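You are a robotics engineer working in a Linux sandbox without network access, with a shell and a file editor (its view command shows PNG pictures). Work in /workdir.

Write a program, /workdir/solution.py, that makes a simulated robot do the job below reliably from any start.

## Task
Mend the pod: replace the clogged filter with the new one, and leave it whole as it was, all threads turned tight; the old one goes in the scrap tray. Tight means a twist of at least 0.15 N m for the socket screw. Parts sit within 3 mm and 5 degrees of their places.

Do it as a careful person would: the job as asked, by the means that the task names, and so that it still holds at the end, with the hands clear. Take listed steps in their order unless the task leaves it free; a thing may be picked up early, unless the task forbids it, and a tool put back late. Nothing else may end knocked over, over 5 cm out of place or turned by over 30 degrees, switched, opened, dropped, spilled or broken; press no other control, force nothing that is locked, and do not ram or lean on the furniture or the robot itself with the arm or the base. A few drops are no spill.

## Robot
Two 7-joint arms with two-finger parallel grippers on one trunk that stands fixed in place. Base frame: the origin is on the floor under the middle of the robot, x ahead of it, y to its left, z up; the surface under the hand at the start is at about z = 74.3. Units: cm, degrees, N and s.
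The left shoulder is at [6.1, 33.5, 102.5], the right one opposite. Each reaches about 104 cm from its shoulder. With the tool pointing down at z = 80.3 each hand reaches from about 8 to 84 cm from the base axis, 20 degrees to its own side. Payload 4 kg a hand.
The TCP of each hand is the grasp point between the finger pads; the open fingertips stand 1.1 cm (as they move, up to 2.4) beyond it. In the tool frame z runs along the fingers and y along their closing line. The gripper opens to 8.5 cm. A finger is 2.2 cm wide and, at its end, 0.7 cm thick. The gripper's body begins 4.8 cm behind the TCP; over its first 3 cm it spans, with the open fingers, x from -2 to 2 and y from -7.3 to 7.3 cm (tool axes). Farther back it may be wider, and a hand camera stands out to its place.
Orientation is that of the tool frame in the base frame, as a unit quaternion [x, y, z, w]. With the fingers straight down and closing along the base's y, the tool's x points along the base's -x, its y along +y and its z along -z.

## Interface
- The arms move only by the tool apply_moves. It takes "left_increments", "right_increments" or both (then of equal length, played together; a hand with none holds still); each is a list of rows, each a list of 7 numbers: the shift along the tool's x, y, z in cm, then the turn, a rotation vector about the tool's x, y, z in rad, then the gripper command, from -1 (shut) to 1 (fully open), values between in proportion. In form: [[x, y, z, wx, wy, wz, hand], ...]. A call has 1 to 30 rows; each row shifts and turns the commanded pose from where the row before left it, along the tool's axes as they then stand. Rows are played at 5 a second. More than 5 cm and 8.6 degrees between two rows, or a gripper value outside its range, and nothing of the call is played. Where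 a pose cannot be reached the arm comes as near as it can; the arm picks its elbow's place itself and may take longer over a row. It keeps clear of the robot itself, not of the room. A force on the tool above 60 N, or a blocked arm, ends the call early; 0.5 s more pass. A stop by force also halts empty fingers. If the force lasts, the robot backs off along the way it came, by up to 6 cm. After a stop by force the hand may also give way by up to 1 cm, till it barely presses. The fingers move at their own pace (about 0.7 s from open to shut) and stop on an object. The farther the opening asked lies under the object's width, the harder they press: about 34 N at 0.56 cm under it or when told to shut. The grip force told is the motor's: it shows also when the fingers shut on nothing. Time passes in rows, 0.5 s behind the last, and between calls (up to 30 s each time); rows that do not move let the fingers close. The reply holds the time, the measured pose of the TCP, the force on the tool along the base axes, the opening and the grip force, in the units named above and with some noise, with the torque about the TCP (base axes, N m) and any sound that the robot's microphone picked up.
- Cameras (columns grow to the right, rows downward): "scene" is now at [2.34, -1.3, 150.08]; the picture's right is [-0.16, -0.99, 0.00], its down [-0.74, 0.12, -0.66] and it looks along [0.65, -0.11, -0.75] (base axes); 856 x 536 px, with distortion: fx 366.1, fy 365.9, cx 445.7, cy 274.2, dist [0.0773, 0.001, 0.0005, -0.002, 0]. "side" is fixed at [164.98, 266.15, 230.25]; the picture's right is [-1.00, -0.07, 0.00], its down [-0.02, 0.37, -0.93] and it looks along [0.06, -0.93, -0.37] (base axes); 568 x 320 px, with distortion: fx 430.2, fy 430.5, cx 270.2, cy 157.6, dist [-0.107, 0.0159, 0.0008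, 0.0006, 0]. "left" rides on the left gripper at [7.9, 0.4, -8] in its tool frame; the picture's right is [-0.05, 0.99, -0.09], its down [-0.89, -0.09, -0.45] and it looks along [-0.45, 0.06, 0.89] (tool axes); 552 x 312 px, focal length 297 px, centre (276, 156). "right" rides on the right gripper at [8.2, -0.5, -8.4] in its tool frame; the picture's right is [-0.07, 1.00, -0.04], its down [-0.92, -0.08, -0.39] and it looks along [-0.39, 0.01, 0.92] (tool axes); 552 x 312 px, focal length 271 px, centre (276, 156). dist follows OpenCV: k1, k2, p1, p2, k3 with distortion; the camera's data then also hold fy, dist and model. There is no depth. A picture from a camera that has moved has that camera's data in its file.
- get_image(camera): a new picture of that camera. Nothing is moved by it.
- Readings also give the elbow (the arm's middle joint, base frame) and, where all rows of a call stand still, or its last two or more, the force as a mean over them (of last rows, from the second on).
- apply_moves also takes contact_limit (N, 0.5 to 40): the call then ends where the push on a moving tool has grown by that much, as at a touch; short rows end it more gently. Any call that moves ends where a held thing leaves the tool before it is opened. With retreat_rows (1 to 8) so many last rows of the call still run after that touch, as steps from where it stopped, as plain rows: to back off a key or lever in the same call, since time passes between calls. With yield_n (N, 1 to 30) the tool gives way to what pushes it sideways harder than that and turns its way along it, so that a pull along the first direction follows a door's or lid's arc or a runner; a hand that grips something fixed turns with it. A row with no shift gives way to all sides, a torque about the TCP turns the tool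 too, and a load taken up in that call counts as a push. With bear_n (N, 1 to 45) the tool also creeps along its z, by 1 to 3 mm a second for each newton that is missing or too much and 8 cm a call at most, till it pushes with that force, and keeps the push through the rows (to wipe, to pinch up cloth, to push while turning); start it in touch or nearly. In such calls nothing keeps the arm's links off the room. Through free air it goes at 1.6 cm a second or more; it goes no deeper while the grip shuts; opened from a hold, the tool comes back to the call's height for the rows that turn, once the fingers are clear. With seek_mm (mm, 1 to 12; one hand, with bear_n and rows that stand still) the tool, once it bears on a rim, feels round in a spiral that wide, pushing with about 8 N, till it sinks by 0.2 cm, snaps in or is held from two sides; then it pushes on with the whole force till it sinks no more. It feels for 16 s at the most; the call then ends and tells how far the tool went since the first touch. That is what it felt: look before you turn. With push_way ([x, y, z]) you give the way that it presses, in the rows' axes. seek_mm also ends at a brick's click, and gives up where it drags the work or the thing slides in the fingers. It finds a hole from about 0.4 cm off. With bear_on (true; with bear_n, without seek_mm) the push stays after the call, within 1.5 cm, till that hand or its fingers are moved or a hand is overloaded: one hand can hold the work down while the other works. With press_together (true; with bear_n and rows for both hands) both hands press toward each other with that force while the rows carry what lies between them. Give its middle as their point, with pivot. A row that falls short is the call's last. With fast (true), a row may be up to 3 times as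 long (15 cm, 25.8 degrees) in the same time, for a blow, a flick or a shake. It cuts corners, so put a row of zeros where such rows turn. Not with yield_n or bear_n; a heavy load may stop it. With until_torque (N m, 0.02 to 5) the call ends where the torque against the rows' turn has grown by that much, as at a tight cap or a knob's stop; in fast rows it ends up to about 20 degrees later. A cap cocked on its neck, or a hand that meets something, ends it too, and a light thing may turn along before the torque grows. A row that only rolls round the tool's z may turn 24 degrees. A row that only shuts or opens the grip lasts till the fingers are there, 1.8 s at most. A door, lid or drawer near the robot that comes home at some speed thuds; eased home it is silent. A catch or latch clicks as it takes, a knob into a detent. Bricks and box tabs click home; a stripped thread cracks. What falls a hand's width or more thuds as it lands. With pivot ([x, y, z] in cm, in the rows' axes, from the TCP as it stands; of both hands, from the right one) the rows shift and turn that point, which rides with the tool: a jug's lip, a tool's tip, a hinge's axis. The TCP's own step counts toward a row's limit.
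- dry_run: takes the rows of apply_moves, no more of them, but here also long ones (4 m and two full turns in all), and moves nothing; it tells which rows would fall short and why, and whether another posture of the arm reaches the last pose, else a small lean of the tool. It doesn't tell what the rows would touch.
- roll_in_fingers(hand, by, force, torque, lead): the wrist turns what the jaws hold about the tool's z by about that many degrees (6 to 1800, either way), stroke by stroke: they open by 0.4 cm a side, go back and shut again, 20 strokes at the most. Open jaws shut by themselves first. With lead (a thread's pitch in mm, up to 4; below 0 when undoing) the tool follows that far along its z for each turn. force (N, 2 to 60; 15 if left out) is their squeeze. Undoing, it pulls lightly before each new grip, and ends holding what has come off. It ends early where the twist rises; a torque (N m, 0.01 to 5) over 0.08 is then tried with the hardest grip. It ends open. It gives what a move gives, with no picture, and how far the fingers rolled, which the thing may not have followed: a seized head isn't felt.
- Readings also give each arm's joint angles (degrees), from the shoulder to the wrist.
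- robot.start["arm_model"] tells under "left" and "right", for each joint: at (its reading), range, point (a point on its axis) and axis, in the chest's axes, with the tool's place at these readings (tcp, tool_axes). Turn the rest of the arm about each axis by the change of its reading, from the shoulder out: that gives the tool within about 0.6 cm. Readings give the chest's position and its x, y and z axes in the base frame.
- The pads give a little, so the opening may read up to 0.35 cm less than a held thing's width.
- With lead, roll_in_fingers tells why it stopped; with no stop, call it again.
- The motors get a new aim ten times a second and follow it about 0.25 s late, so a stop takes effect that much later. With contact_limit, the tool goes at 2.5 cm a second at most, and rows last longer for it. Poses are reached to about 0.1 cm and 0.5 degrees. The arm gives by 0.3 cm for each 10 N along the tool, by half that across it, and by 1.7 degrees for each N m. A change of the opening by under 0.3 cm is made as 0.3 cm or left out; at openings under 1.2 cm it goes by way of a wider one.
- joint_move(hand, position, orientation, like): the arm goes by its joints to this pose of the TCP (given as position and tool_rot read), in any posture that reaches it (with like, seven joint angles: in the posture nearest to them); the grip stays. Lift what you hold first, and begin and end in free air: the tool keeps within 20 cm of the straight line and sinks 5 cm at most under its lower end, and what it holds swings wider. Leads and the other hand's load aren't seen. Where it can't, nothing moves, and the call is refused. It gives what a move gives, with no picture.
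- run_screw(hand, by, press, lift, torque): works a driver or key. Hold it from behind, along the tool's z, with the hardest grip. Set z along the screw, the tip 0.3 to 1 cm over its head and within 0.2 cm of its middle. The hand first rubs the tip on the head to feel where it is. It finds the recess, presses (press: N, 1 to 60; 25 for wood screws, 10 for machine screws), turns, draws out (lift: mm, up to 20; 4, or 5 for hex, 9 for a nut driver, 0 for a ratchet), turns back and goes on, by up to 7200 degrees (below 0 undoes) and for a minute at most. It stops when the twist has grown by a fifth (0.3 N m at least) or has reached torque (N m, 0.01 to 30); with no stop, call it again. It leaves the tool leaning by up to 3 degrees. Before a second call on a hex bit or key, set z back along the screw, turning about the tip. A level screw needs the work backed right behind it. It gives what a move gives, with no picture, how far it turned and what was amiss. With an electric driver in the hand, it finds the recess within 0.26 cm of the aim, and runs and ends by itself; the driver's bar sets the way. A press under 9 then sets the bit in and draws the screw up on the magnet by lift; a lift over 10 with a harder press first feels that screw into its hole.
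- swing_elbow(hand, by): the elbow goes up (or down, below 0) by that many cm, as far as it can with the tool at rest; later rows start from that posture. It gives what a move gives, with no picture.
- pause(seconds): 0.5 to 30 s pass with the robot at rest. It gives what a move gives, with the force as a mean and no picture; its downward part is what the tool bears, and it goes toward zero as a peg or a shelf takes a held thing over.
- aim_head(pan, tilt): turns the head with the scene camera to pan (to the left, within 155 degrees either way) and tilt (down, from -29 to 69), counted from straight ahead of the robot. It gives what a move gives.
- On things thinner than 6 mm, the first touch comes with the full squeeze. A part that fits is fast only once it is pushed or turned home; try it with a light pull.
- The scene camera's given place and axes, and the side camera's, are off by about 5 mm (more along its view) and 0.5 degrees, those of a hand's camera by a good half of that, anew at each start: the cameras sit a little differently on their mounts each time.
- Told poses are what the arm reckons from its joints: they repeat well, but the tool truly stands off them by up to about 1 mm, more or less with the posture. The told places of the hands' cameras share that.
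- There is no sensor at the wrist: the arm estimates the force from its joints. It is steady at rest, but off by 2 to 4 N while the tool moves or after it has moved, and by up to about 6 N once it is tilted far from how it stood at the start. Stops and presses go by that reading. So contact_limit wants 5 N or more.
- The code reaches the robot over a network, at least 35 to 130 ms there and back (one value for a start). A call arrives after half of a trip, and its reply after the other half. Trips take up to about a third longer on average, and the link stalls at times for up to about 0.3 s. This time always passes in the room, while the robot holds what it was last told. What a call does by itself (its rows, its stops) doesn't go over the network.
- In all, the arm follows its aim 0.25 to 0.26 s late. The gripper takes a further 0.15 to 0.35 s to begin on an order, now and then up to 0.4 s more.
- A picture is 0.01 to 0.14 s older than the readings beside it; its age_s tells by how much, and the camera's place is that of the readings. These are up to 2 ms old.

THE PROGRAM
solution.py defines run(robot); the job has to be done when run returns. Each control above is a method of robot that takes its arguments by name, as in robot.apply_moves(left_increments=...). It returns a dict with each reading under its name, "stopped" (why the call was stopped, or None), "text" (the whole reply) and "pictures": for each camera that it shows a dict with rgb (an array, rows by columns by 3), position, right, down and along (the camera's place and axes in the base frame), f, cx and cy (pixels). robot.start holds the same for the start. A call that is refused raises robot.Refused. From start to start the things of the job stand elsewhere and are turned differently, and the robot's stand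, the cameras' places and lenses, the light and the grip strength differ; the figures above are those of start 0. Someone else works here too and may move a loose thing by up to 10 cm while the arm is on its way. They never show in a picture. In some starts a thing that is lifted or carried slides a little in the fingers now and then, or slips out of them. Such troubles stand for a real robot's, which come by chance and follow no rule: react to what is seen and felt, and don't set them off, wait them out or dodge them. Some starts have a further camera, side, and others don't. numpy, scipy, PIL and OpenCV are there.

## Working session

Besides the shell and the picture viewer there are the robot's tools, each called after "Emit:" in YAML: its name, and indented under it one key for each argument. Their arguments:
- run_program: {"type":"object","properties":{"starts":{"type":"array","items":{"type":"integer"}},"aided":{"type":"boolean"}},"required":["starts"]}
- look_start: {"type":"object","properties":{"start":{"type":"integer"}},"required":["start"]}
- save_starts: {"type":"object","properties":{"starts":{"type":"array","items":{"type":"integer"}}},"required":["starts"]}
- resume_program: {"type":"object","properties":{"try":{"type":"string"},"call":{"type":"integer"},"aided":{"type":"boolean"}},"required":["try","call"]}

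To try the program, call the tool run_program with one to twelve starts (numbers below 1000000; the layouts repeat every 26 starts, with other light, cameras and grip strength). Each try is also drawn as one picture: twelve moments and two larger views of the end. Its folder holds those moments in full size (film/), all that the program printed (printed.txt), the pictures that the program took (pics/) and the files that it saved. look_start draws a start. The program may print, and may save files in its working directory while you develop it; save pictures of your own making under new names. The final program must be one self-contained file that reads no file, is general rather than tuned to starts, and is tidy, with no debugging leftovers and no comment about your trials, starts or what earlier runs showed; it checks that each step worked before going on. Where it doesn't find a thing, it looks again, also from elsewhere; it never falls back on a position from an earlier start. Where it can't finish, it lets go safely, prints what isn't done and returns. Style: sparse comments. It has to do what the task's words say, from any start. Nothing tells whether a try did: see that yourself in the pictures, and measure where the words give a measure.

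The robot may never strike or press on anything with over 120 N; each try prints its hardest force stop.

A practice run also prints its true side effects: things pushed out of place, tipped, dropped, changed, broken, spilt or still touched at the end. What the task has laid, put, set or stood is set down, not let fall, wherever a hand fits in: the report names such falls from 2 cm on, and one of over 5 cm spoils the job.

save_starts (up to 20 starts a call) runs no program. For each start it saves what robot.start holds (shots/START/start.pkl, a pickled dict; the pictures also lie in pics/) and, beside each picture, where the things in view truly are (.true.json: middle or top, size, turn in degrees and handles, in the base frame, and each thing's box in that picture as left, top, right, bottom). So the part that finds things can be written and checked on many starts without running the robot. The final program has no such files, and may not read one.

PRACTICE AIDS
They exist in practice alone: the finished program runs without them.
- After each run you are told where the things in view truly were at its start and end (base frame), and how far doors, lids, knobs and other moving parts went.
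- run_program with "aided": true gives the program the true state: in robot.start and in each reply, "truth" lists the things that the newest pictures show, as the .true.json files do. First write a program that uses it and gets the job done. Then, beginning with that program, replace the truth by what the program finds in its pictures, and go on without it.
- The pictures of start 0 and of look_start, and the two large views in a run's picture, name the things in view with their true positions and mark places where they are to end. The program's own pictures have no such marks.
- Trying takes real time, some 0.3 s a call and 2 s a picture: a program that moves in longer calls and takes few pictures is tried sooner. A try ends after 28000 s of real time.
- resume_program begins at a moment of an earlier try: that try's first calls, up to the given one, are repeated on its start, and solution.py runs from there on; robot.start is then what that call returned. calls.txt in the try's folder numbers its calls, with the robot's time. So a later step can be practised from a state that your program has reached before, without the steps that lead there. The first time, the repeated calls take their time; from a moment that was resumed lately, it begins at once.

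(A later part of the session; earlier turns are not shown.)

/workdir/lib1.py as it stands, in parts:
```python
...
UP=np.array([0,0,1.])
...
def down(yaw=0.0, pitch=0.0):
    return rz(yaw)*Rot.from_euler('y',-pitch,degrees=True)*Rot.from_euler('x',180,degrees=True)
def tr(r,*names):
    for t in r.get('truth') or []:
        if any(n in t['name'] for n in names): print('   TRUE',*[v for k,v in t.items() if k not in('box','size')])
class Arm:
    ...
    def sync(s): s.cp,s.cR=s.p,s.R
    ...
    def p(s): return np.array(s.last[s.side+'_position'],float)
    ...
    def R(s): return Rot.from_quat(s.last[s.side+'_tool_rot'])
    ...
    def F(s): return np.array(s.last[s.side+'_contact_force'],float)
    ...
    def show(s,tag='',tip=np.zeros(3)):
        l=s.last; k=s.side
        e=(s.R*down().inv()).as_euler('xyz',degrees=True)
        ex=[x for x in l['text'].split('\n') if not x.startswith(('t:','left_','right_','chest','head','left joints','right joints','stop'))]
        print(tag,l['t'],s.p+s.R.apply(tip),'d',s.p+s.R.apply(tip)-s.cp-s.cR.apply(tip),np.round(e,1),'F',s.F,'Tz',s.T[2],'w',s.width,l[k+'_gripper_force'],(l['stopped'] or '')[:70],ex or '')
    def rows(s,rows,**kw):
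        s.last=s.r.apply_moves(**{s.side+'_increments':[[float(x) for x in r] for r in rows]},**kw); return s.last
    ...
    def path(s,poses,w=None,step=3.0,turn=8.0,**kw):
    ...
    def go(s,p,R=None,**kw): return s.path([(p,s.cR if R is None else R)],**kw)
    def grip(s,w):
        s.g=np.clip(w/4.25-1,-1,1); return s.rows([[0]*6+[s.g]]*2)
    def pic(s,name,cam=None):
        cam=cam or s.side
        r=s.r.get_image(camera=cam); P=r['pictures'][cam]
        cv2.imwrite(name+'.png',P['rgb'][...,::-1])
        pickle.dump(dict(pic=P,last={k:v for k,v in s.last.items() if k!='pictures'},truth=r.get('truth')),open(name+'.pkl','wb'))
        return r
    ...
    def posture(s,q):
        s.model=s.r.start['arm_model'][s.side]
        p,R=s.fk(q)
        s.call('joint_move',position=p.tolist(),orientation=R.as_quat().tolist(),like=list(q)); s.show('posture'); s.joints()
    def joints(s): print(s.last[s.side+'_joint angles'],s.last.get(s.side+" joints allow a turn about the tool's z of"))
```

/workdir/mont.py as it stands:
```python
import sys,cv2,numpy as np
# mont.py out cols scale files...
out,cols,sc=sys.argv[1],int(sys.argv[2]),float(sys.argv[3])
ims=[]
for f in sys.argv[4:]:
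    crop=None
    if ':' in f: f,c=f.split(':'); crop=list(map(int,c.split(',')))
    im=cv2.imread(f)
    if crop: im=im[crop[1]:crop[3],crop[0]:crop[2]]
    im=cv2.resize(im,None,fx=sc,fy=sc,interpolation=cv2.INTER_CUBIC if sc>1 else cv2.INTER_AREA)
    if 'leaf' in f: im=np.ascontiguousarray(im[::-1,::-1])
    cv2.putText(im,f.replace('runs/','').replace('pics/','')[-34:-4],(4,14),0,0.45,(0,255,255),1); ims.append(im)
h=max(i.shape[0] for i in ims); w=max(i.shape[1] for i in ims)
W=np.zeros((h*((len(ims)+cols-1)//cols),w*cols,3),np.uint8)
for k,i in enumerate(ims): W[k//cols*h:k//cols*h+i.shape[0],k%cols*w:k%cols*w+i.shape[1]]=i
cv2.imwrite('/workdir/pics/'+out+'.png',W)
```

View /workdir/pics/a.png

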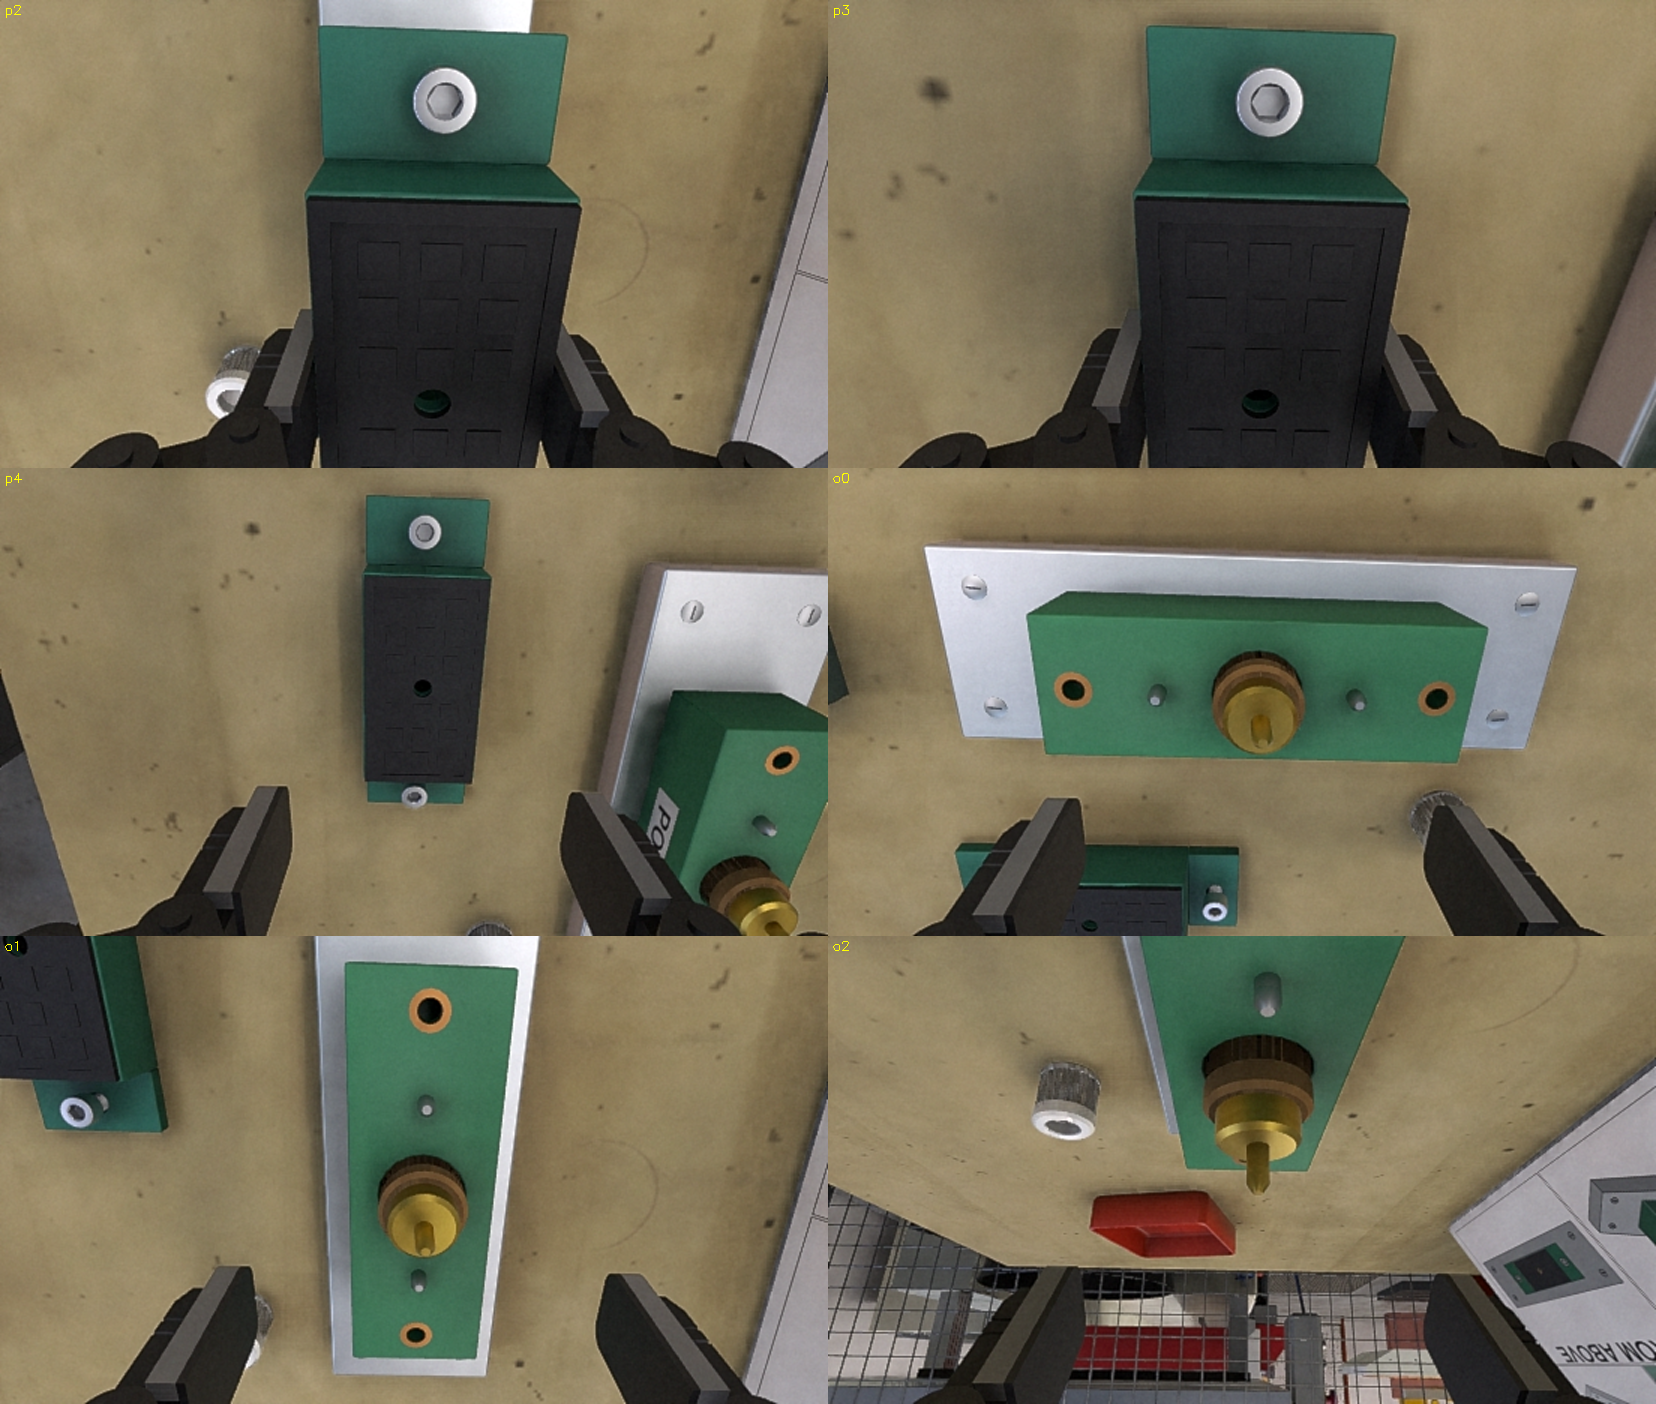

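```bash
cd /workdir; cat lib1.py > solution.py; cat >> solution.py <<'E'
def probe(L,c,z0,z1,offs,tag):
    for o in offs:
        L.go([c[0]+o[0],c[1]+o[1],z0]); a=L.p
        L.go([c[0]+o[0],c[1]+o[1],z1],contact_limit=8,step=0.25); print(tag,o,'from',a[:2]-c,'to',L.p[:2]-c,round(L.p[2]-z1,2),L.F,(L.last['stopped'] or '')[:20], [x for x in L.last if 'sound' in x or 'hear' in x])
        L.go([*L.cp[:2],z0])
def run(robot):
    L=Arm(robot,'left'); Rr=Arm(robot,'right'); C=np.array([67.3,20.27])
    L.go([52,40,88])
    for w in (8.5,7,5.2,3.0,2.3,0.1):
        L.go([52,40,77.5],w=w); L.grip(w); L.go([52,40,74],contact_limit=6,step=0.15); print(w,L.width,L.p[2],L.F[2])
    L.go([52,40,88],w=4); L.go([*C,88]); L.pic('v0'); L.go([*C,84.15],contact_limit=8); L.pic('v1'); L.grip(1.8); L.show('valve'); L.pic('v2')
    L.go([*C,85.2]); 
    probe(L,C,85.0,83.9,[(0.2,0),(0,0.3),(-0.4,0)],'valve')
    L.go([*C,88]); tr(L.pic('v3'),'valve')
    L.go([50,8,88]); L.go([50,8,78]); L.go([50,8,76],contact_limit=6,step=0.15); L.show('valve down'); L.grip(4); L.go([50,8,80]); tr(L.pic('v4'),'valve')
    L.go([50,8,78.5],down(8,-40),w=8.5); L.pic('v5'); L.go([59.8,8.7,80],down(8,-40)); L.pic('n5'); L.go([59.8,8.7,88],down(8))
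    L.go([*C,88],w=4.5); L.pic('f0'); L.go([*C,88],down(98));  L.go([*C,82.75],contact_limit=8); L.grip(2.5); L.show('filter'); L.pic('f1')
    for z in (83,83.5,84,85): L.go([*C,z],contact_limit=30); L.show('lift')
    probe(L,C,84.8,82.5,[(0.2,0),(0,0.3),(-0.4,0)],'filter')
    L.go([*C,88]); tr(L.pic('f2'),'clog'); L.go([60,-5,88],down(8)); L.go([60,-5,80],down(8,45)); L.pic('f3')
    L.go([52,-5,80],down(8,0)); L.go([52,-5,77],contact_limit=6,step=0.15); L.grip(6); L.show('old down')
    z=L.p[2]; L.go([52,-5,82]); L.pic('f4'); L.go([52,-5,82],down(8,60)); L.go([51.3,-5.1,76.6]); L.grip(2.5); L.pic('f5'); L.go([51.3,-5.1,80]); L.go([52,-5,80],down(8,-30));  L.go([52,-5,75],contact_limit=6,step=0.15); L.grip(8.5); L.go([52,-5,80]); tr(L.pic('f6'),'clog')
    L.go([52,-5,81],down(98)); L.pic('f7'); L.go([52,-5,81],down(0)); L.go([52,-5,81],down(-90)); L.go([52,-5,81],down(-170)); L.go([52,-5,81],down(-170,-30)); tr(L.pic('f8'),'clog'); L.go([52,-5,88],down(-90))
    L.go([66,20.27,87],down(8)); L.pic('w0'); L.go([*C,85],down(98,-20)); L.pic('w1')
    L.go([59.8,8.7,88],down(8),w=6); L.go([59.8,8.7,82]); L.pic('n0'); L.go([59.8,8.7,78.15]); L.grip(2.5); L.show('new'); L.pic('n1')
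    L.go([59.8,8.7,86]); L.go([*C,86],down(98)); tr(L.pic('n2'),'new'); L.go([*C,82.5],contact_limit=8,step=0.25); L.show('new in'); L.grip(4.5); L.go([*C,88]); tr(L.pic('n3'),'new')
E
```

```text
(no output)
```

Emit:
resume_program:
  try: "011_start1"
  call: 139
  aided: true

```text
start 1: the program ran to its end; ended at 444 s after 113 calls; force stops 0; side effects: none; picture: runs/012_start1/film.png
truly, at the start (base frame, cm): new filter middle [59.8, 8.7, 75.5], turned -35.0 degrees; suction plate middle [67.3, 20.3, 81.9], turned -82.0 degrees; socket screw middle [66.4, 26.5, 80.8], turned -82.0 degrees; socket screw middle [68.2, 14.0, 80.8], turned -82.0 degrees; scrap tray top [65.8, -14.7, 74.4], turned -69.0 degrees; tee handle hex key middle [62.6, 50.4, 80.3], turned -82.0 degrees; scrap tray middle [65.8, -14.7, 75.6], turned -69.0 degrees
truly, at the end (base frame, cm): new filter middle [67.3, 20.3, 80.1], turned 55.0 degrees; touch valve middle [50.1, 8.1, 75.4], turned -82.0 degrees; suction plate middle [52.2, 26.0, 75.7], turned -82.0 degrees; socket screw middle [51.2, 32.2, 75.1], turned 158.0 degrees; socket screw middle [53.0, 19.7, 75.1], turned 158.0 degrees; clogged filter middle [50.7, -5.0, 75.5], turned 98.0 degrees; scrap tray top [65.8, -14.7, 74.4], turned -69.0 degrees; tee handle hex key middle [62.6, 50.3, 80.3], turned -82.0 degrees; vacuum pod leaflet middle [98.9, 11.7, 88.3], turned -77.0 degrees; scrap tray middle [65.8, -14.7, 75.6], turned -69.0 degrees
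8.5 8.53 75.11 1.9
7 7.05 75.65 -0.5
5.2 5.25 76.11 0.1
3.0 3.05 76.41 -0.2
2.3 2.25 76.42 0.2
0.1 0.0 76.43 0.9
valve 319.9 [67.26 20.29 84.21] d [-0.04  0.02  0.06] [-0.  -0.1  8.3] F [-1.6  0.3  1.3] Tz 0.02 w 2.27 22.4  
valve (0.2, 0) from [0.13 0.01] to [0.1  0.01] 0.67 [-4.  -1.1  1.3] stopped in row 5 (le []
valve (0, 0.3) from [0.07 0.29] to [0.11 0.28] 0.85 [-3.7 -1.1  0.3] stopped in row 5 (le []
valve (-0.4, 0) from [-0.49  0.09] to [-0.5   0.02] 0.85 [-3.9 -0.3 -0.1] stopped in row 5 (le []
   TRUE touch valve [67.3, 20.3, 86.3] -82.0 0 [84.9, 87.7]
valve down 338.0 [50.04  7.99 77.15] d [0. 0. 0.] [-0.1 -0.1  8.3] F [-1.4 -1.3  1.1] Tz -0.09 w 2.27 22.1 stopped in row 9 (left hand): the force on the tool changed by as much 
   TRUE touch valve [50.1, 8.1, 75.4] -82.0 0 [74.0, 76.8]
filter 355.1 [67.37 20.29 82.79] d [0.07 0.02 0.04] [-0.2  0.2 98.1] F [-1.5  0.   0.4] Tz -0.02 w 3.0 27.9  
lift 355.9 [67.37 20.32 83.01] d [0.07 0.05 0.01] [-0.2  0.2 98.1] F [-1.6 -0.4  0.2] Tz 0.09 w 3.0 27.8  
lift 356.8 [67.34 20.31 83.56] d [0.04 0.04 0.06] [-0.2  0.2 98.1] F [-1.7 -0.3  0. ] Tz -0.04 w 3.0 27.9  
lift 357.5 [67.35 20.27 84.02] d [0.05 0.   0.02] [-0.2  0.2 98.1] F [-2.4  0.   0.1] Tz -0.1 w 3.0 28.1  
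lift 358.5 [67.38 20.29 84.99] d [ 0.08  0.02 -0.01] [-0.2  0.2 98.1] F [-2.2  0.3  0.2] Tz -0.09 w 3.0 28.1  
filter (0.2, 0) from [0.27 0.05] to [ 0.37 -0.02] 1.88 [-2.3  0.4  1. ] stopped in row 6 (le []
filter (0, 0.3) from [-0.12  0.35] to [-0.09  0.33] 1.87 [-2.7 -0.1  0.6] stopped in row 6 (le []
filter (-0.4, 0) from [-0.41  0.  ] to [-0.41  0.01] 1.9 [-1.9  1.   0.7] stopped in row 6 (le []
   TRUE clogged filter [67.3, 20.2, 85.4] -82.0 1 [83.8, 86.9]
old down 382.2 [51.99 -4.95 78.18] d [ 0.01 -0.01  0.  ] [-0.1  0.1  7.7] F [-1.   0.2  0.9] Tz 0.01 w 6.0 0.1  
   TRUE clogged filter [50.7, -5.0, 75.5] 98.0 90 [73.8, 77.2]
   TRUE clogged filter [50.7, -5.0, 75.5] 98.0 90 [73.8, 77.2]
new 432.9 [59.84  8.74 78.09] d [ 0.04  0.04 -0.06] [0.  0.3 7.9] F [-0.6  0.3  1.9] Tz 0.03 w 2.95 22.5  
   TRUE new filter [67.3, 20.3, 83.3] 55.0 1 [81.8, 84.8]
new in 440.7 [67.4  20.25 82.71] d [ 0.1  -0.02  0.21] [ 0.4  0.1 97.9] F [-2.5  0.8  4.5] Tz 0.09 w 2.95 23.3  
   TRUE new filter [67.3, 20.3, 80.1] 55.0 0 [78.6, 81.6]
```

```bash
cd /workdir; d=$(ls -d runs/* | tail -1); head -14 $d/printed.txt; tail -1 $d/calls.txt; cd $d; rm ../../pics/a.png; c=:156,92,396,312; python3 ../../mont.py a 4 2 v3.png$c v4.png$c v5.png$c n5.png$c f0.png:156,42,396,262 f2.png$c f5.png$c f6.png$c f7.png$c f8.png$c w0.png:156,42,396,262 n2.png$c
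```

```text
8.5 8.53 75.11 1.9
7 7.05 75.65 -0.5
5.2 5.25 76.11 0.1
3.0 3.05 76.41 -0.2
2.3 2.25 76.42 0.2
0.1 0.0 76.43 0.9
valve 319.9 [67.26 20.29 84.21] d [-0.04  0.02  0.06] [-0.  -0.1  8.3] F [-1.6  0.3  1.3] Tz 0.02 w 2.27 22.4  
valve (0.2, 0) from [0.13 0.01] to [0.1  0.01] 0.67 [-4.  -1.1  1.3] stopped in row 5 (le []
valve (0, 0.3) from [0.07 0.29] to [0.11 0.28] 0.85 [-3.7 -1.1  0.3] stopped in row 5 (le []
valve (-0.4, 0) from [-0.49  0.09] to [-0.5   0.02] 0.85 [-3.9 -0.3 -0.1] stopped in row 5 (le []
   TRUE touch valve [67.3, 20.3, 86.3] -82.0 0 [84.9, 87.7]
valve down 338.0 [50.04  7.99 77.15] d [0. 0. 0.] [-0.1 -0.1  8.3] F [-1.4 -1.3  1.1] Tz -0.09 w 2.27 22.1 stopped in row 9 (left hand): the force on the tool changed by as much 
   TRUE touch valve [50.1, 8.1, 75.4] -82.0 0 [74.0, 76.8]
filter 355.1 [67.37 20.29 82.79] d [0.07 0.02 0.04] [-0.2  0.2 98.1] F [-1.5  0.   0.4] Tz -0.02 w 3.0 27.9  
252 443.6 s get_image
```

View /workdir/pics/a.png

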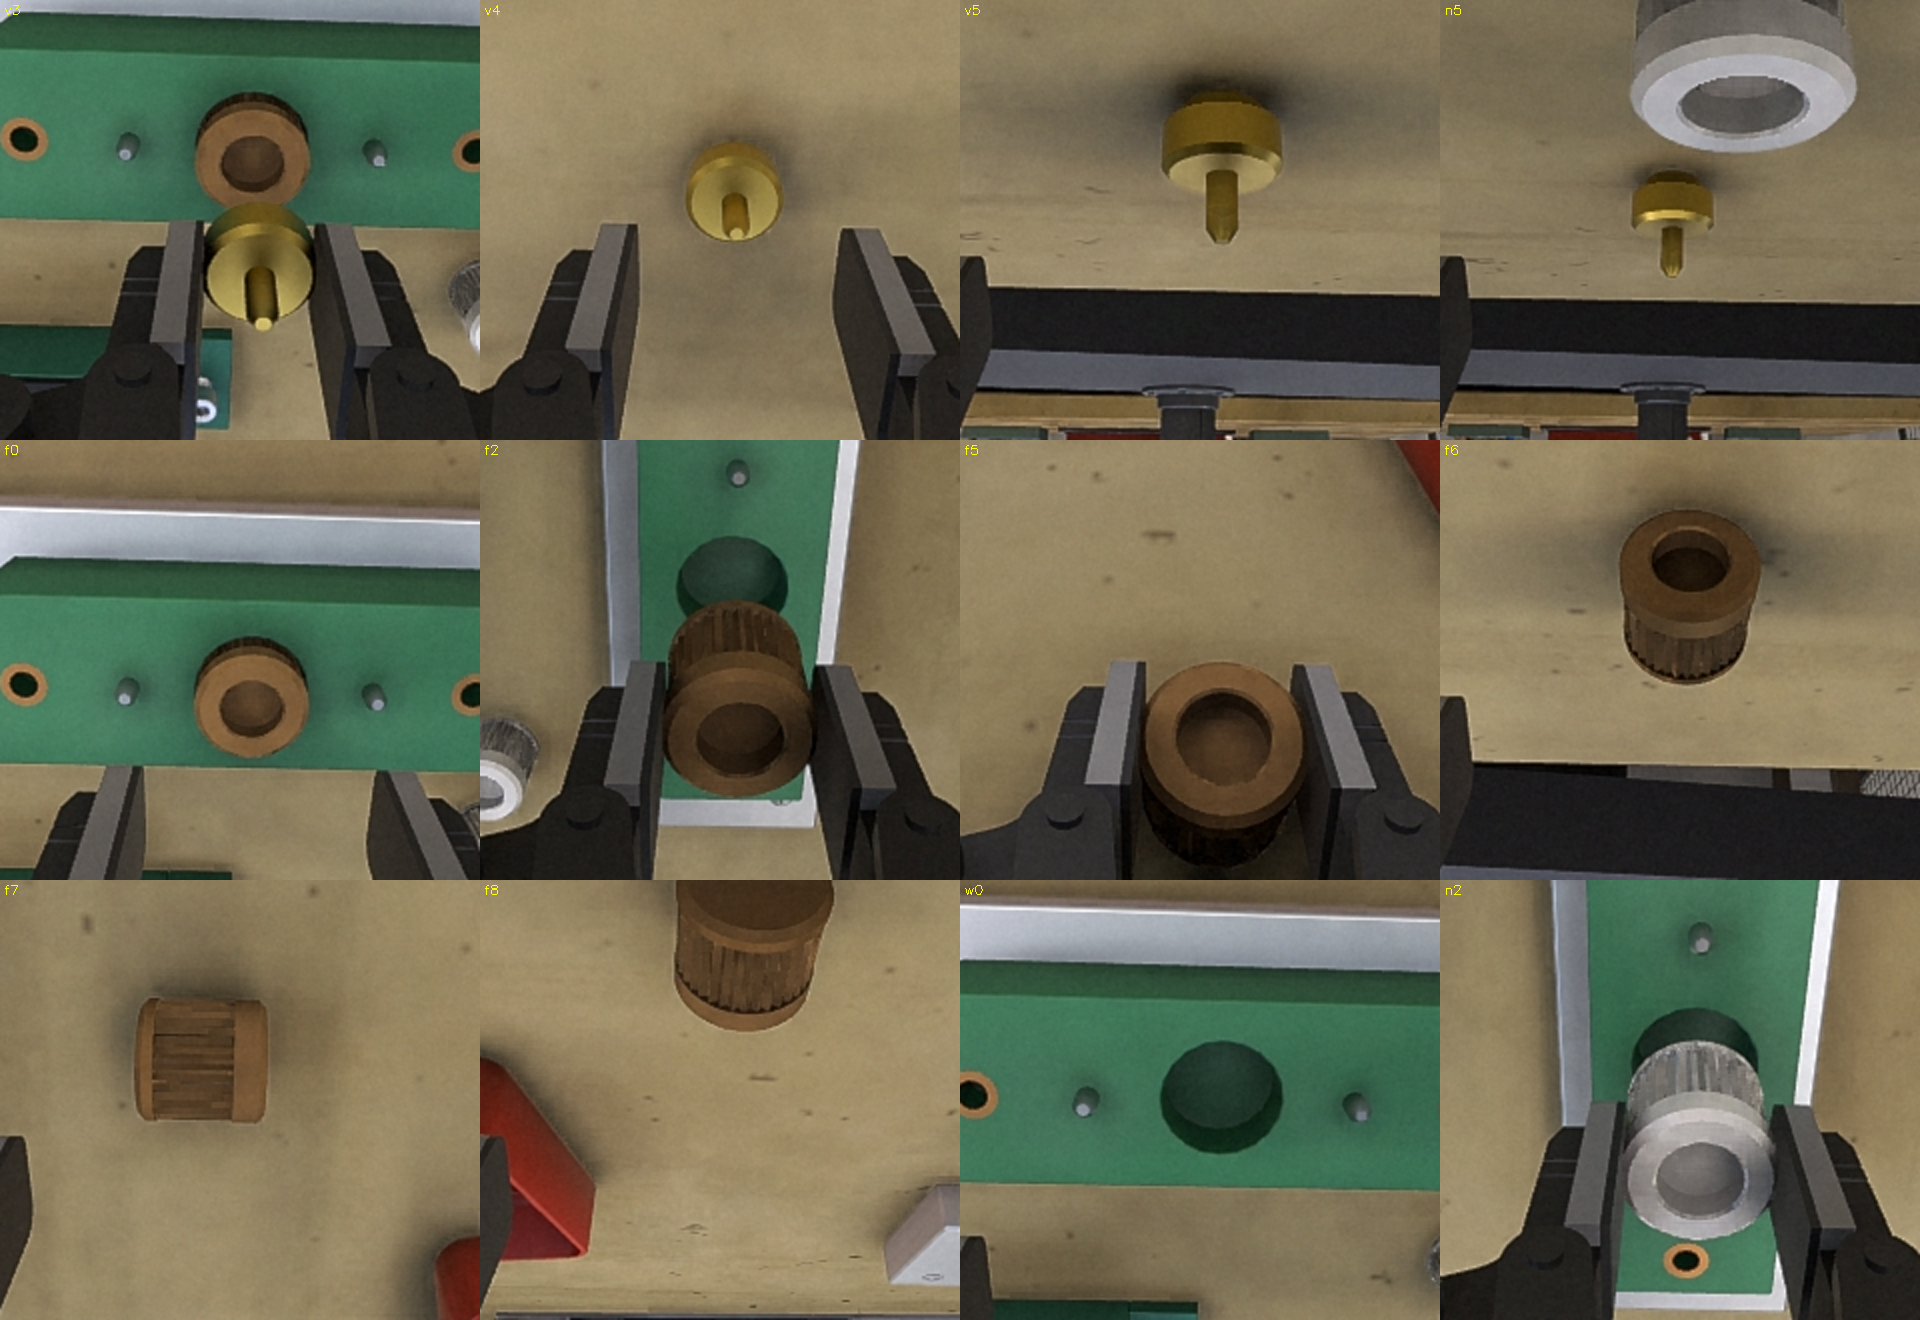

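```bash
cd /workdir; cat lib1.py > solution.py; cat >> solution.py <<'E'
def probe(L,c,z0,z1,offs,tag):
    for o in offs:
        L.go([c[0]+o[0],c[1]+o[1],z0]); a=L.p
        L.go([c[0]+o[0],c[1]+o[1],z1],step=0.2); print(tag,o,'from',a[:2]-c,'to',L.p[:2]-c,round(L.p[2],2),L.F,(L.last['stopped'] or '')[:20])
        L.go([*L.cp[:2],z0])
def spin(L,p,y0,y1,dz=0):
    n=int(np.ceil(abs(y1-y0)/23))
    return [(p+UP*dz*(i/n),down(y0+(y1-y0)*i/n)) for i in range(1,n+1)]
def run(robot):
    L=Arm(robot,'left'); C=np.array([67.3,20.27])
    L.go([50.05,8.0,88],down(8),w=4); L.go([50.05,8.0,77.1]); L.grip(1.8); L.go([50,8,88]); L.go([*C,88]); L.go([*C,85.2]); tr(L.pic('v6'),'valve')
    probe(L,C,85.0,84.0,[(0.15,0),(0,0.25),(-0.25,0),(0,-0.3)],'valve')
    L.go([*C,85]); L.go([*C,84.0],step=0.2); L.show(); L.grip(4); L.go([*C,88]); tr(L.pic('v7'),'valve')
    L.go([52.18,25.9,88],down(98),w=7); L.go([52.18,25.9,76.9]); L.grip(4.6); L.go([52.18,25.9,88]); L.go([*C,88]); tr(L.pic('p5'),'plate')
    L.go([*C,82.9],contact_limit=8,step=0.3); L.show('plate')
    if L.p[2]>83.3: L.rows([[0]*6+[L.g]]*2,bear_n=8,seek_mm=3); L.sync(); L.show('seek')
    L.grip(7); L.go([*C,88]); tr(L.pic('p6'),'plate','screw','valve','new')
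    L.go([62.6,50.35,92],down(8),w=5); L.go([62.6,50.35,85.1]); L.grip(0); L.go([62.6,50.35,96])
    for k,xy in enumerate([(66.46,26.48)]):
        rim=92.8
        P=lambda z: np.array([*xy,z])
        L.go(P(96)); L.path(spin(L,P(96),8,128),turn=23.5); tr(L.pic('k6'),'key')
        for i in range(8):
            L.go(P(rim+0.3)); L.go(P(rim-0.3),step=0.3)
            if L.p[2]>rim-0.1:
                sp=[(P(rim-0.3)+0.02*j*np.array([np.cos(j*0.9),np.sin(j*0.9),0]),down(128+6*np.sin(j))) for j in range(12)]
                L.path(sp+[(P(rim-0.3),down(128))]); L.show('spiral')
            L.go(P(rim-0.7),step=0.3)
            L.path(spin(L,L.cp,128,-116)+[(L.cp,down(-112))],turn=23.5,until_torque=0.5); L.show('turned')
            if L.last['stopped']: break
            rim=L.p[2]+0.5
            L.go(P(rim+0.4),step=0.4); L.path(spin(L,L.cp,-112,128),turn=23.5)
        tr(L.pic('k7'),'screw','key')
        for i in range(14):
            L.rows([[0,0,0,0,0,0.14,-1]]); L.sync(); L.show('more')
        tr(L.pic('k8'),'screw','key')
E
```

```text
(no output)
```

Emit:
resume_program:
  try: "012_start1"
  call: 251
  aided: true

```text
start 1: the program ran to its end; ended at 622 s after 108 calls; force stops 0; side effects: pod key is still touched; picture: runs/013_start1/film.png
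truly, at the start (base frame, cm): new filter middle [59.8, 8.7, 75.5], turned -35.0 degrees; suction plate middle [67.3, 20.3, 81.9], turned -82.0 degrees; socket screw middle [66.4, 26.5, 80.8], turned -82.0 degrees; socket screw middle [68.2, 14.0, 80.8], turned -82.0 degrees; scrap tray top [65.8, -14.7, 74.4], turned -69.0 degrees; tee handle hex key middle [62.6, 50.4, 80.3], turned -82.0 degrees; scrap tray middle [65.8, -14.7, 75.6], turned -69.0 degrees
truly, at the end (base frame, cm): touch valve middle [67.3, 20.3, 82.5], turned -82.0 degrees; suction plate middle [67.3, 20.3, 81.9], turned -82.0 degrees; socket screw middle [66.4, 26.5, 80.8], turned -141.0 degrees; socket screw middle [68.2, 14.0, 81.3], turned 157.0 degrees; clogged filter middle [50.7, -5.0, 75.5], turned 98.0 degrees; scrap tray top [65.8, -14.7, 74.4], turned -69.0 degrees; tee handle hex key middle [66.6, 26.5, 87.9], turned -74.0 degrees; vacuum pod leaflet middle [98.9, 11.7, 88.3], turned -77.0 degrees; scrap tray middle [65.8, -14.7, 75.6], turned -69.0 degrees
92.21] d [ 0.04  0.14 -0.13] [   0.2    0.5 -112. ] F [ 2.   2.6 -1.3] Tz -0.18 w 2.15 58.1  
turned 573.5 [66.51 26.56 91.94] d [ 0.05  0.08 -0.07] [   0.1    0.6 -112. ] F [-2.2  1.8  0.5] Tz -0.06 w 2.15 57.7  
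spiral 583.9 [66.51 26.41 92.04] d [ 0.05 -0.07 -0.1 ] [ -0.1   0.3 128.6] F [ 2.7  0.3 -1. ] Tz -0.08 w 2.15 57.7  
turned 589.3 [66.49 26.56 91.84] d [0.03 0.08 0.1 ] [   0.2    0.5 -111.5] F [-1.   1.4  2.8] Tz -0.07 w 2.15 57.7  
spiral 599.5 [66.49 26.35 91.94] d [ 0.03 -0.13 -0.1 ] [ -0.4   0.2 128.4] F [ 1.8  0.  -1.1] Tz 0.0 w 2.15 57.5  
turned 604.9 [66.51 26.57 91.78] d [0.05 0.09 0.14] [   0.2    0.4 -111.4] F [0.3 1.2 1.9] Tz -0.18 w 2.15 57.7  
   TRUE socket screw [66.4, 26.5, 80.8] -141.0 0 [79.7, 81.8]
   TRUE socket screw [68.2, 14.0, 81.3] 157.0 0 [80.2, 82.3]
   TRUE tee handle hex key [66.2, 26.5, 87.8] 38.0 0 [82.1, 93.6]
more 611.1 [66.4  26.37 92.58] d [0. 0. 0.] [ -0.1  -0.2 120.5] F [-3.8  0.6 -0.7] Tz -0.03 w 2.15 57.6  
more 611.9 [66.39 26.35 92.53] d [0. 0. 0.] [ -0.   -0.2 112.6] F [-2.8  0.1 -1.7] Tz 0.0 w 2.15 57.7  
more 612.7 [66.42 26.48 92.6 ] d [0. 0. 0.] [ -0.1  -0.1 104.2] F [-2.1 -0.4 -0.7] Tz -0.07 w 2.15 57.5  
more 613.5 [66.44 26.36 92.64] d [0. 0. 0.] [-0.1 -0.2 96.3] F [-0.8  1.   0.3] Tz 0.01 w 2.15 57.8  
more 614.3 [66.44 26.4  92.56] d [0. 0. 0.] [ 0.  -0.2 88.2] F [-0.8  0.7  0.1] Tz -0.18 w 2.15 58.2  
more 615.1 [66.43 26.35 92.59] d [0. 0. 0.] [ 0.  -0.2 80.3] F [-1.5 -0.1 -0.5] Tz -0.06 w 2.15 57.7  
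more 615.9 [66.41 26.43 92.53] d [0. 0. 0.] [ 0.1 -0.1 72.4] F [-0.5 -1.3  0. ] Tz -0.09 w 2.15 57.8  
more 616.7 [66.38 26.43 92.61] d [0. 0. 0.] [ 0.1 -0.2 64.5] F [ 0.6 -1.  -0.4] Tz 0.08 w 2.15 58.1  
more 617.5 [66.42 26.39 92.56] d [0. 0. 0.] [ 0.2 -0.1 56.5] F [ 0.4 -0.2 -0.9] Tz -0.12 w 2.15 57.8  
more 618.3 [66.38 26.42 92.55] d [0. 0. 0.] [ 0.2 -0.1 48.4] F [-0.6  0.1  0.8] Tz 0.0 w 2.15 58.2  
more 619.2 [66.42 26.41 92.57] d [0. 0. 0.] [-0.1  0.1 40.1] F [-2.   0.3 -0.3] Tz -0.11 w 2.15 58.0  
more 620.0 [66.4  26.4  92.59] d [0. 0. 0.] [-0.1  0.1 32.4] F [-2.   0.1 -1.3] Tz -0.06 w 2.15 57.6  
more 620.8 [66.4  26.41 92.59] d [0. 0. 0.] [-0.3 -0.3 24.4] F [-3.6  0.1 -0.8] Tz -0.07 w 2.15 57.2  
more 621.5 [66.4  26.43 92.6 ] d [0. 0. 0.] [-0.1 -0.2 16.3] F [-1.3  0.  -1.5] Tz -0.1 w 2.15 57.9  
   TRUE socket screw [66.4, 26.5, 80.8] -141.0 0 [79.7, 81.8]
   TRUE socket screw [68.2, 14.0, 81.3] 157.0 0 [80.2, 82.3]
   TRUE tee handle hex key [66.6, 26.5, 87.9] -74.0 0 [82.2, 93.6]
```

```bash
cd /workdir; d=$(ls -d runs/* | tail -1); grep -v '^more' $d/printed.txt | head -34; tail -1 $d/calls.txt
```

```text
   TRUE touch valve [67.2, 20.3, 83.5] -82.0 1 [82.1, 84.9]
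valve (0.15, 0) from [0.13 0.  ] to [ 0.16 -0.06] 84.09 [-1.6  0.3  2.8] 
valve (0, 0.25) from [0.   0.25] to [-0.02  0.21] 84.62 [-5.9  0.6 12.8] 
valve (-0.25, 0) from [-0.3  -0.03] to [-0.24 -0.05] 84.61 [-5.7 -0.1 10.2] 
valve (0, -0.3) from [-0.02 -0.32] to [ 0.04 -0.32] 84.58 [-4.2  1.3 10. ] 
 468.9 [67.29 20.27 84.07] d [-0.01  0.    0.07] [ 0.1 -0.2  8. ] F [-0.5  0.2  4. ] Tz 0.1 w 2.27 22.8  
   TRUE touch valve [67.3, 20.3, 82.5] -82.0 0 [81.1, 83.9]
   TRUE suction plate [67.2, 20.4, 86.8] -82.0 0 [85.1, 88.4]
plate 484.9 [67.36 20.19 83.03] d [ 0.06 -0.08  0.13] [-0.2  0.3 98.1] F [ 2.1 -1.5  1.6] Tz -0.24 w 5.2 32.5  
   TRUE new filter [67.3, 20.3, 80.1] 55.0 0 [78.6, 81.6]
   TRUE touch valve [67.3, 20.3, 82.5] -82.0 0 [81.1, 83.9]
   TRUE suction plate [67.3, 20.3, 81.9] -82.0 0 [80.2, 83.5]
   TRUE socket screw [66.4, 26.5, 81.3] 155.0 0 [80.2, 82.3]
   TRUE socket screw [68.2, 14.0, 81.3] 157.0 0 [80.2, 82.3]
   TRUE tee handle hex key [66.2, 26.6, 91.2] 38.0 0 [85.5, 96.9]
spiral 504.8 [66.39 26.5  92.71] d [-0.07  0.02  0.21] [  0.    0.5 128.2] F [-4.3  0.1  4.2] Tz 0.05 w 2.15 57.7  
turned 510.1 [66.63 26.5  92.64] d [0.17 0.02 0.54] [   0.8    0.2 -111.8] F [-0.1  1.5  9.9] Tz -0.01 w 2.15 57.3  
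turned 523.0 [66.46 26.4  92.68] d [ 0.   -0.08  0.24] [   0.5    0.1 -111.9] F [-0.5  1.2  3.5] Tz -0.04 w 2.15 57.6  
turned 536.1 [66.45 26.61 92.35] d [-0.01  0.13 -0.13] [   0.4    0.6 -112.4] F [-1.5  2.8 -1.6] Tz 0.1 w 2.15 57.5  
turned 548.6 [66.58 26.43 92.54] d [ 0.12 -0.05  0.39] [   0.6    0.4 -111.9] F [0.5 1.4 6.6] Tz -0.05 w 2.15 57.7  
turned 561.4 [66.5  26.62 92.21] d [ 0.04  0.14 -0.13] [   0.2    0.5 -112. ] F [ 2.   2.6 -1.3] Tz -0.18 w 2.15 58.1  
turned 573.5 [66.51 26.56 91.94] d [ 0.05  0.08 -0.07] [   0.1    0.6 -112. ] F [-2.2  1.8  0.5] Tz -0.06 w 2.15 57.7  
spiral 583.9 [66.51 26.41 92.04] d [ 0.05 -0.07 -0.1 ] [ -0.1   0.3 128.6] F [ 2.7  0.3 -1. ] Tz -0.08 w 2.15 57.7  
turned 589.3 [66.49 26.56 91.84] d [0.03 0.08 0.1 ] [   0.2    0.5 -111.5] F [-1.   1.4  2.8] Tz -0.07 w 2.15 57.7  
spiral 599.5 [66.49 26.35 91.94] d [ 0.03 -0.13 -0.1 ] [ -0.4   0.2 128.4] F [ 1.8  0.  -1.1] Tz 0.0 w 2.15 57.5  
turned 604.9 [66.51 26.57 91.78] d [0.05 0.09 0.14] [   0.2    0.4 -111.4] F [0.3 1.2 1.9] Tz -0.18 w 2.15 57.7  
   TRUE socket screw [66.4, 26.5, 80.8] -141.0 0 [79.7, 81.8]
   TRUE socket screw [68.2, 14.0, 81.3] 157.0 0 [80.2, 82.3]
   TRUE tee handle hex key [66.2, 26.5, 87.8] 38.0 0 [82.1, 93.6]
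   TRUE socket screw [66.4, 26.5, 80.8] -141.0 0 [79.7, 81.8]
   TRUE socket screw [68.2, 14.0, 81.3] 157.0 0 [80.2, 82.3]
   TRUE tee handle hex key [66.6, 26.5, 87.9] -74.0 0 [82.2, 93.6]
359 621.6 s get_image
```

```bash
cd /workdir; cat lib1.py > solution.py; cat >> solution.py <<'E'
def run(robot):
    L=Arm(robot,'left'); Rr=Arm(robot,'right')
    Rr.posture([-25,10,0,85,0,85,0]); L.posture([-20,15,0,85,0,80,20])
    PI=35
    K=np.array([74.6,21.0,85.0]); R=down(-8,PI); G=K-R.apply([0,0,0.5])
    L.go(G+UP*8,R,w=5); L.pic('t0'); L.go(G,contact_limit=8); L.pic('t1'); L.grip(0); L.show(); L.pic('t2')
    tip=L.R.inv().apply(K-UP*10.3-L.p); tip[1]=0
    L.go(G+UP*12); tr(L.pic('t3'),'key')
    def at(c,yaw): R=down(yaw,PI); return (np.array(c)-R.apply(tip),R)
    def arc(c,a,b): n=int(np.ceil(abs(b-a)/8)); return [at(c,a+(b-a)*i/n) for i in range(1,n+1)]
    S=np.array([69.65,-15.5,81.9])
    L.path([at(S+UP*4,-8)]); L.joints(); L.path(arc(S+UP*4,-8,-68)); L.joints(); L.path([at(S+UP*0.5,-68)]); tr(L.pic('t4'),'key'); L.show('over',tip)
    def seat(y):
        L.path([at(S+UP*0.3,y),at(S-UP*0.65,y)],step=0.4); L.show('in',tip)
        if (L.p+L.R.apply(tip))[2]>S[2]-0.3:
            L.path([at(S-UP*0.3+0.012*j*np.array([np.cos(j*0.9),np.sin(j*0.9),0]),y+6*np.sin(j)) for j in range(24)]+[at(S-UP*0.65,y)]); L.show('spiral',tip)
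    for i in range(3):
        seat(-68); L.path(arc(S-UP*0.65,-68,-4)+[at(S-UP*0.65,-8)]); L.show('turned',tip)
        L.path([at(S+UP*0.4,-8)]+arc(S+UP*0.4,-8,-68)*(i<2),step=0.5); L.joints()
    tr(L.pic('t5'),'key','screw')
    for i in range(6):
        seat(-8)
        for a in range(-8,-68,-15): L.path(arc(S-UP*0.65,a,a-15-4*(a==-53))); print('  ',a-15,L.T,L.F,L.last['stopped'],[x for x in L.last['text'].split('\n') if 'sound' in x or 'hear' in x])
        L.path([at(S-UP*0.65,-68),at(S+UP*0.4,-68)]+arc(S+UP*0.4,-68,-8),step=0.5); tr(L.pic('t6'),'key','screw')
E
```

```text
(no output)
```

Emit:
run_program:
  starts: [10]
  aided: true

```text
start 10: the program ran to its end; ended at 129 s after 70 calls; force stops 0; side effects: pod key is still touched; picture: runs/014_start10/film.png
truly, at the start (base frame, cm): new filter middle [64.3, 1.4, 75.6], turned 146.0 degrees; suction plate middle [70.6, -9.2, 81.9], turned -98.0 degrees; socket screw middle [71.5, -3.0, 80.8], turned -98.0 degrees; socket screw middle [69.6, -15.5, 80.8], turned -98.0 degrees; scrap tray top [58.1, -42.1, 74.5], turned -119.0 degrees; tee handle hex key middle [74.6, 21.0, 80.4], turned -98.0 degrees; scrap tray middle [58.1, -42.1, 75.6], turned -119.0 degrees
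truly, at the end (base frame, cm): new filter middle [64.3, 1.4, 75.6], turned 146.0 degrees; touch valve middle [70.6, -9.2, 82.5], turned -98.0 degrees; suction plate middle [70.6, -9.2, 81.9], turned -98.0 degrees; socket screw middle [71.5, -3.0, 80.8], turned -98.0 degrees; socket screw middle [69.6, -15.5, 80.8], turned 129.0 degrees; scrap tray top [58.1, -42.1, 74.5], turned -119.0 degrees; tee handle hex key middle [69.7, -15.4, 88.1], turned -98.0 degrees; vacuum pod leaflet middle [89.9, -9.3, 88.1], turned -91.0 degrees; scrap tray middle [58.1, -42.1, 75.6], turned -119.0 degrees
 [1.2 0.2 1.8] None []
   -38 [-0.06 -0.29 -0.01] [ 1.  -0.8  3.3] None []
   -53 [-0.59 -0.4  -0.12] [1.1 1.8 1.7] None []
   -68 [-0.36 -0.08 -0.04] [ 1.3 -1.2  3.6] None []
   TRUE socket screw [71.5, -3.0, 80.8] -98.0 0 [79.8, 81.9]
   TRUE socket screw [69.6, -15.5, 80.9] -35.0 0 [79.8, 81.9]
   TRUE tee handle hex key [69.6, -15.4, 88.1] -98.0 0 [82.4, 93.8]
in 88.4 [ 69.66 -15.42  81.42] d [0.01 0.08 0.17] [  0.  -35.2  -8.1] F [1.1 1.  3.7] Tz 0.01 w 2.2 40.4  
   -23 [-0.24 -0.1  -0.15] [1.8 1.  3.9] None []
   -38 [-0.26 -0.08 -0.15] [1.  0.4 3.4] None []
   -53 [-0.19 -0.21 -0.02] [ 2.7 -2.4  3.2] None []
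   -68 [-0.3  -0.47  0.26] [ 0.4 -2.8  2.2] None []
   TRUE socket screw [71.5, -3.0, 80.8] -98.0 0 [79.8, 81.9]
   TRUE socket screw [69.6, -15.5, 80.8] -97.0 0 [79.8, 81.9]
   TRUE tee handle hex key [69.6, -15.4, 88.1] -98.0 0 [82.3, 93.8]
in 97.7 [ 69.67 -15.45  81.42] d [0.02 0.05 0.17] [ -0.1 -35.1  -7.9] F [1.5 0.1 2.5] Tz -0.07 w 2.2 40.9  
   -23 [-0.06 -0.31  0.29] [ 1.3 -1.6  3. ] None []
   -38 [-0.3  -0.51  0.44] [ 1.1 -0.8  1.3] None []
   -53 [-0.14 -0.27  0.7 ] [ 0.9 -1.   2.1] None []
   -68 [-0.47 -0.38  1.24] [-1.2 -1.7  1.1] None []
   TRUE socket screw [71.5, -3.0, 80.8] -98.0 0 [79.8, 81.9]
   TRUE socket screw [69.6, -15.5, 80.8] -153.0 0 [79.8, 81.9]
   TRUE tee handle hex key [69.6, -15.3, 88.0] -98.0 0 [82.3, 93.8]
in 106.7 [ 69.67 -15.42  81.44] d [0.02 0.08 0.19] [  0.  -35.4  -8. ] F [ 2.2 -2.1  2.8] Tz 0.01 w 2.2 40.6  
   -23 [0.18 0.02 1.2 ] [ 2.6 -4.4  4.1] None []
   -38 [-0.38  0.08  1.33] [ 3.1 -0.9  1.9] None []
   -53 [-0.11 -0.27  1.84] [ 0.6 -4.1  1.1] None []
   -68 [ 0.17 -0.46  2.32] [-0.4 -4.8  0.9] None []
   TRUE socket screw [71.5, -3.0, 80.8] -98.0 0 [79.8, 81.9]
   TRUE socket screw [69.6, -15.5, 80.8] 151.0 0 [79.8, 81.9]
   TRUE tee handle hex key [69.6, -15.4, 88.1] -97.0 1 [82.3, 93.8]
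in 115.8 [ 69.58 -15.35  81.75] d [-0.07  0.15  0.5 ] [  0.  -35.1  -8.1] F [0.  1.3 6.8] Tz 0.02 w 2.23 40.7  
spiral 121.4 [ 69.48 -15.06  81.7 ] d [-0.17  0.44  0.45] [  0.5 -34.9  -8.8] F [-0.3  4.   3.2] Tz 0.48 w 2.32 41.2  
   -23 [0.24 0.12 2.23] [-3.   4.3  4.1] None []
   -38 [0.48 0.52 2.62] [-2.   5.8  5.9] None []
   -53 [ 0.42  0.15 -0.05] [1.6 3.7 3.9] None []
   -68 [ 0.04 -0.03 -0.06] [1.3 4.  5.2] None []
   TRUE socket screw [71.5, -3.0, 80.8] -98.0 0 [79.8, 81.9]
   TRUE socket screw [69.6, -15.5, 80.8] 129.0 0 [79.8, 81.9]
   TRUE tee handle hex key [69.7, -15.4, 88.1] -98.0 4 [82.2, 94.1]
```

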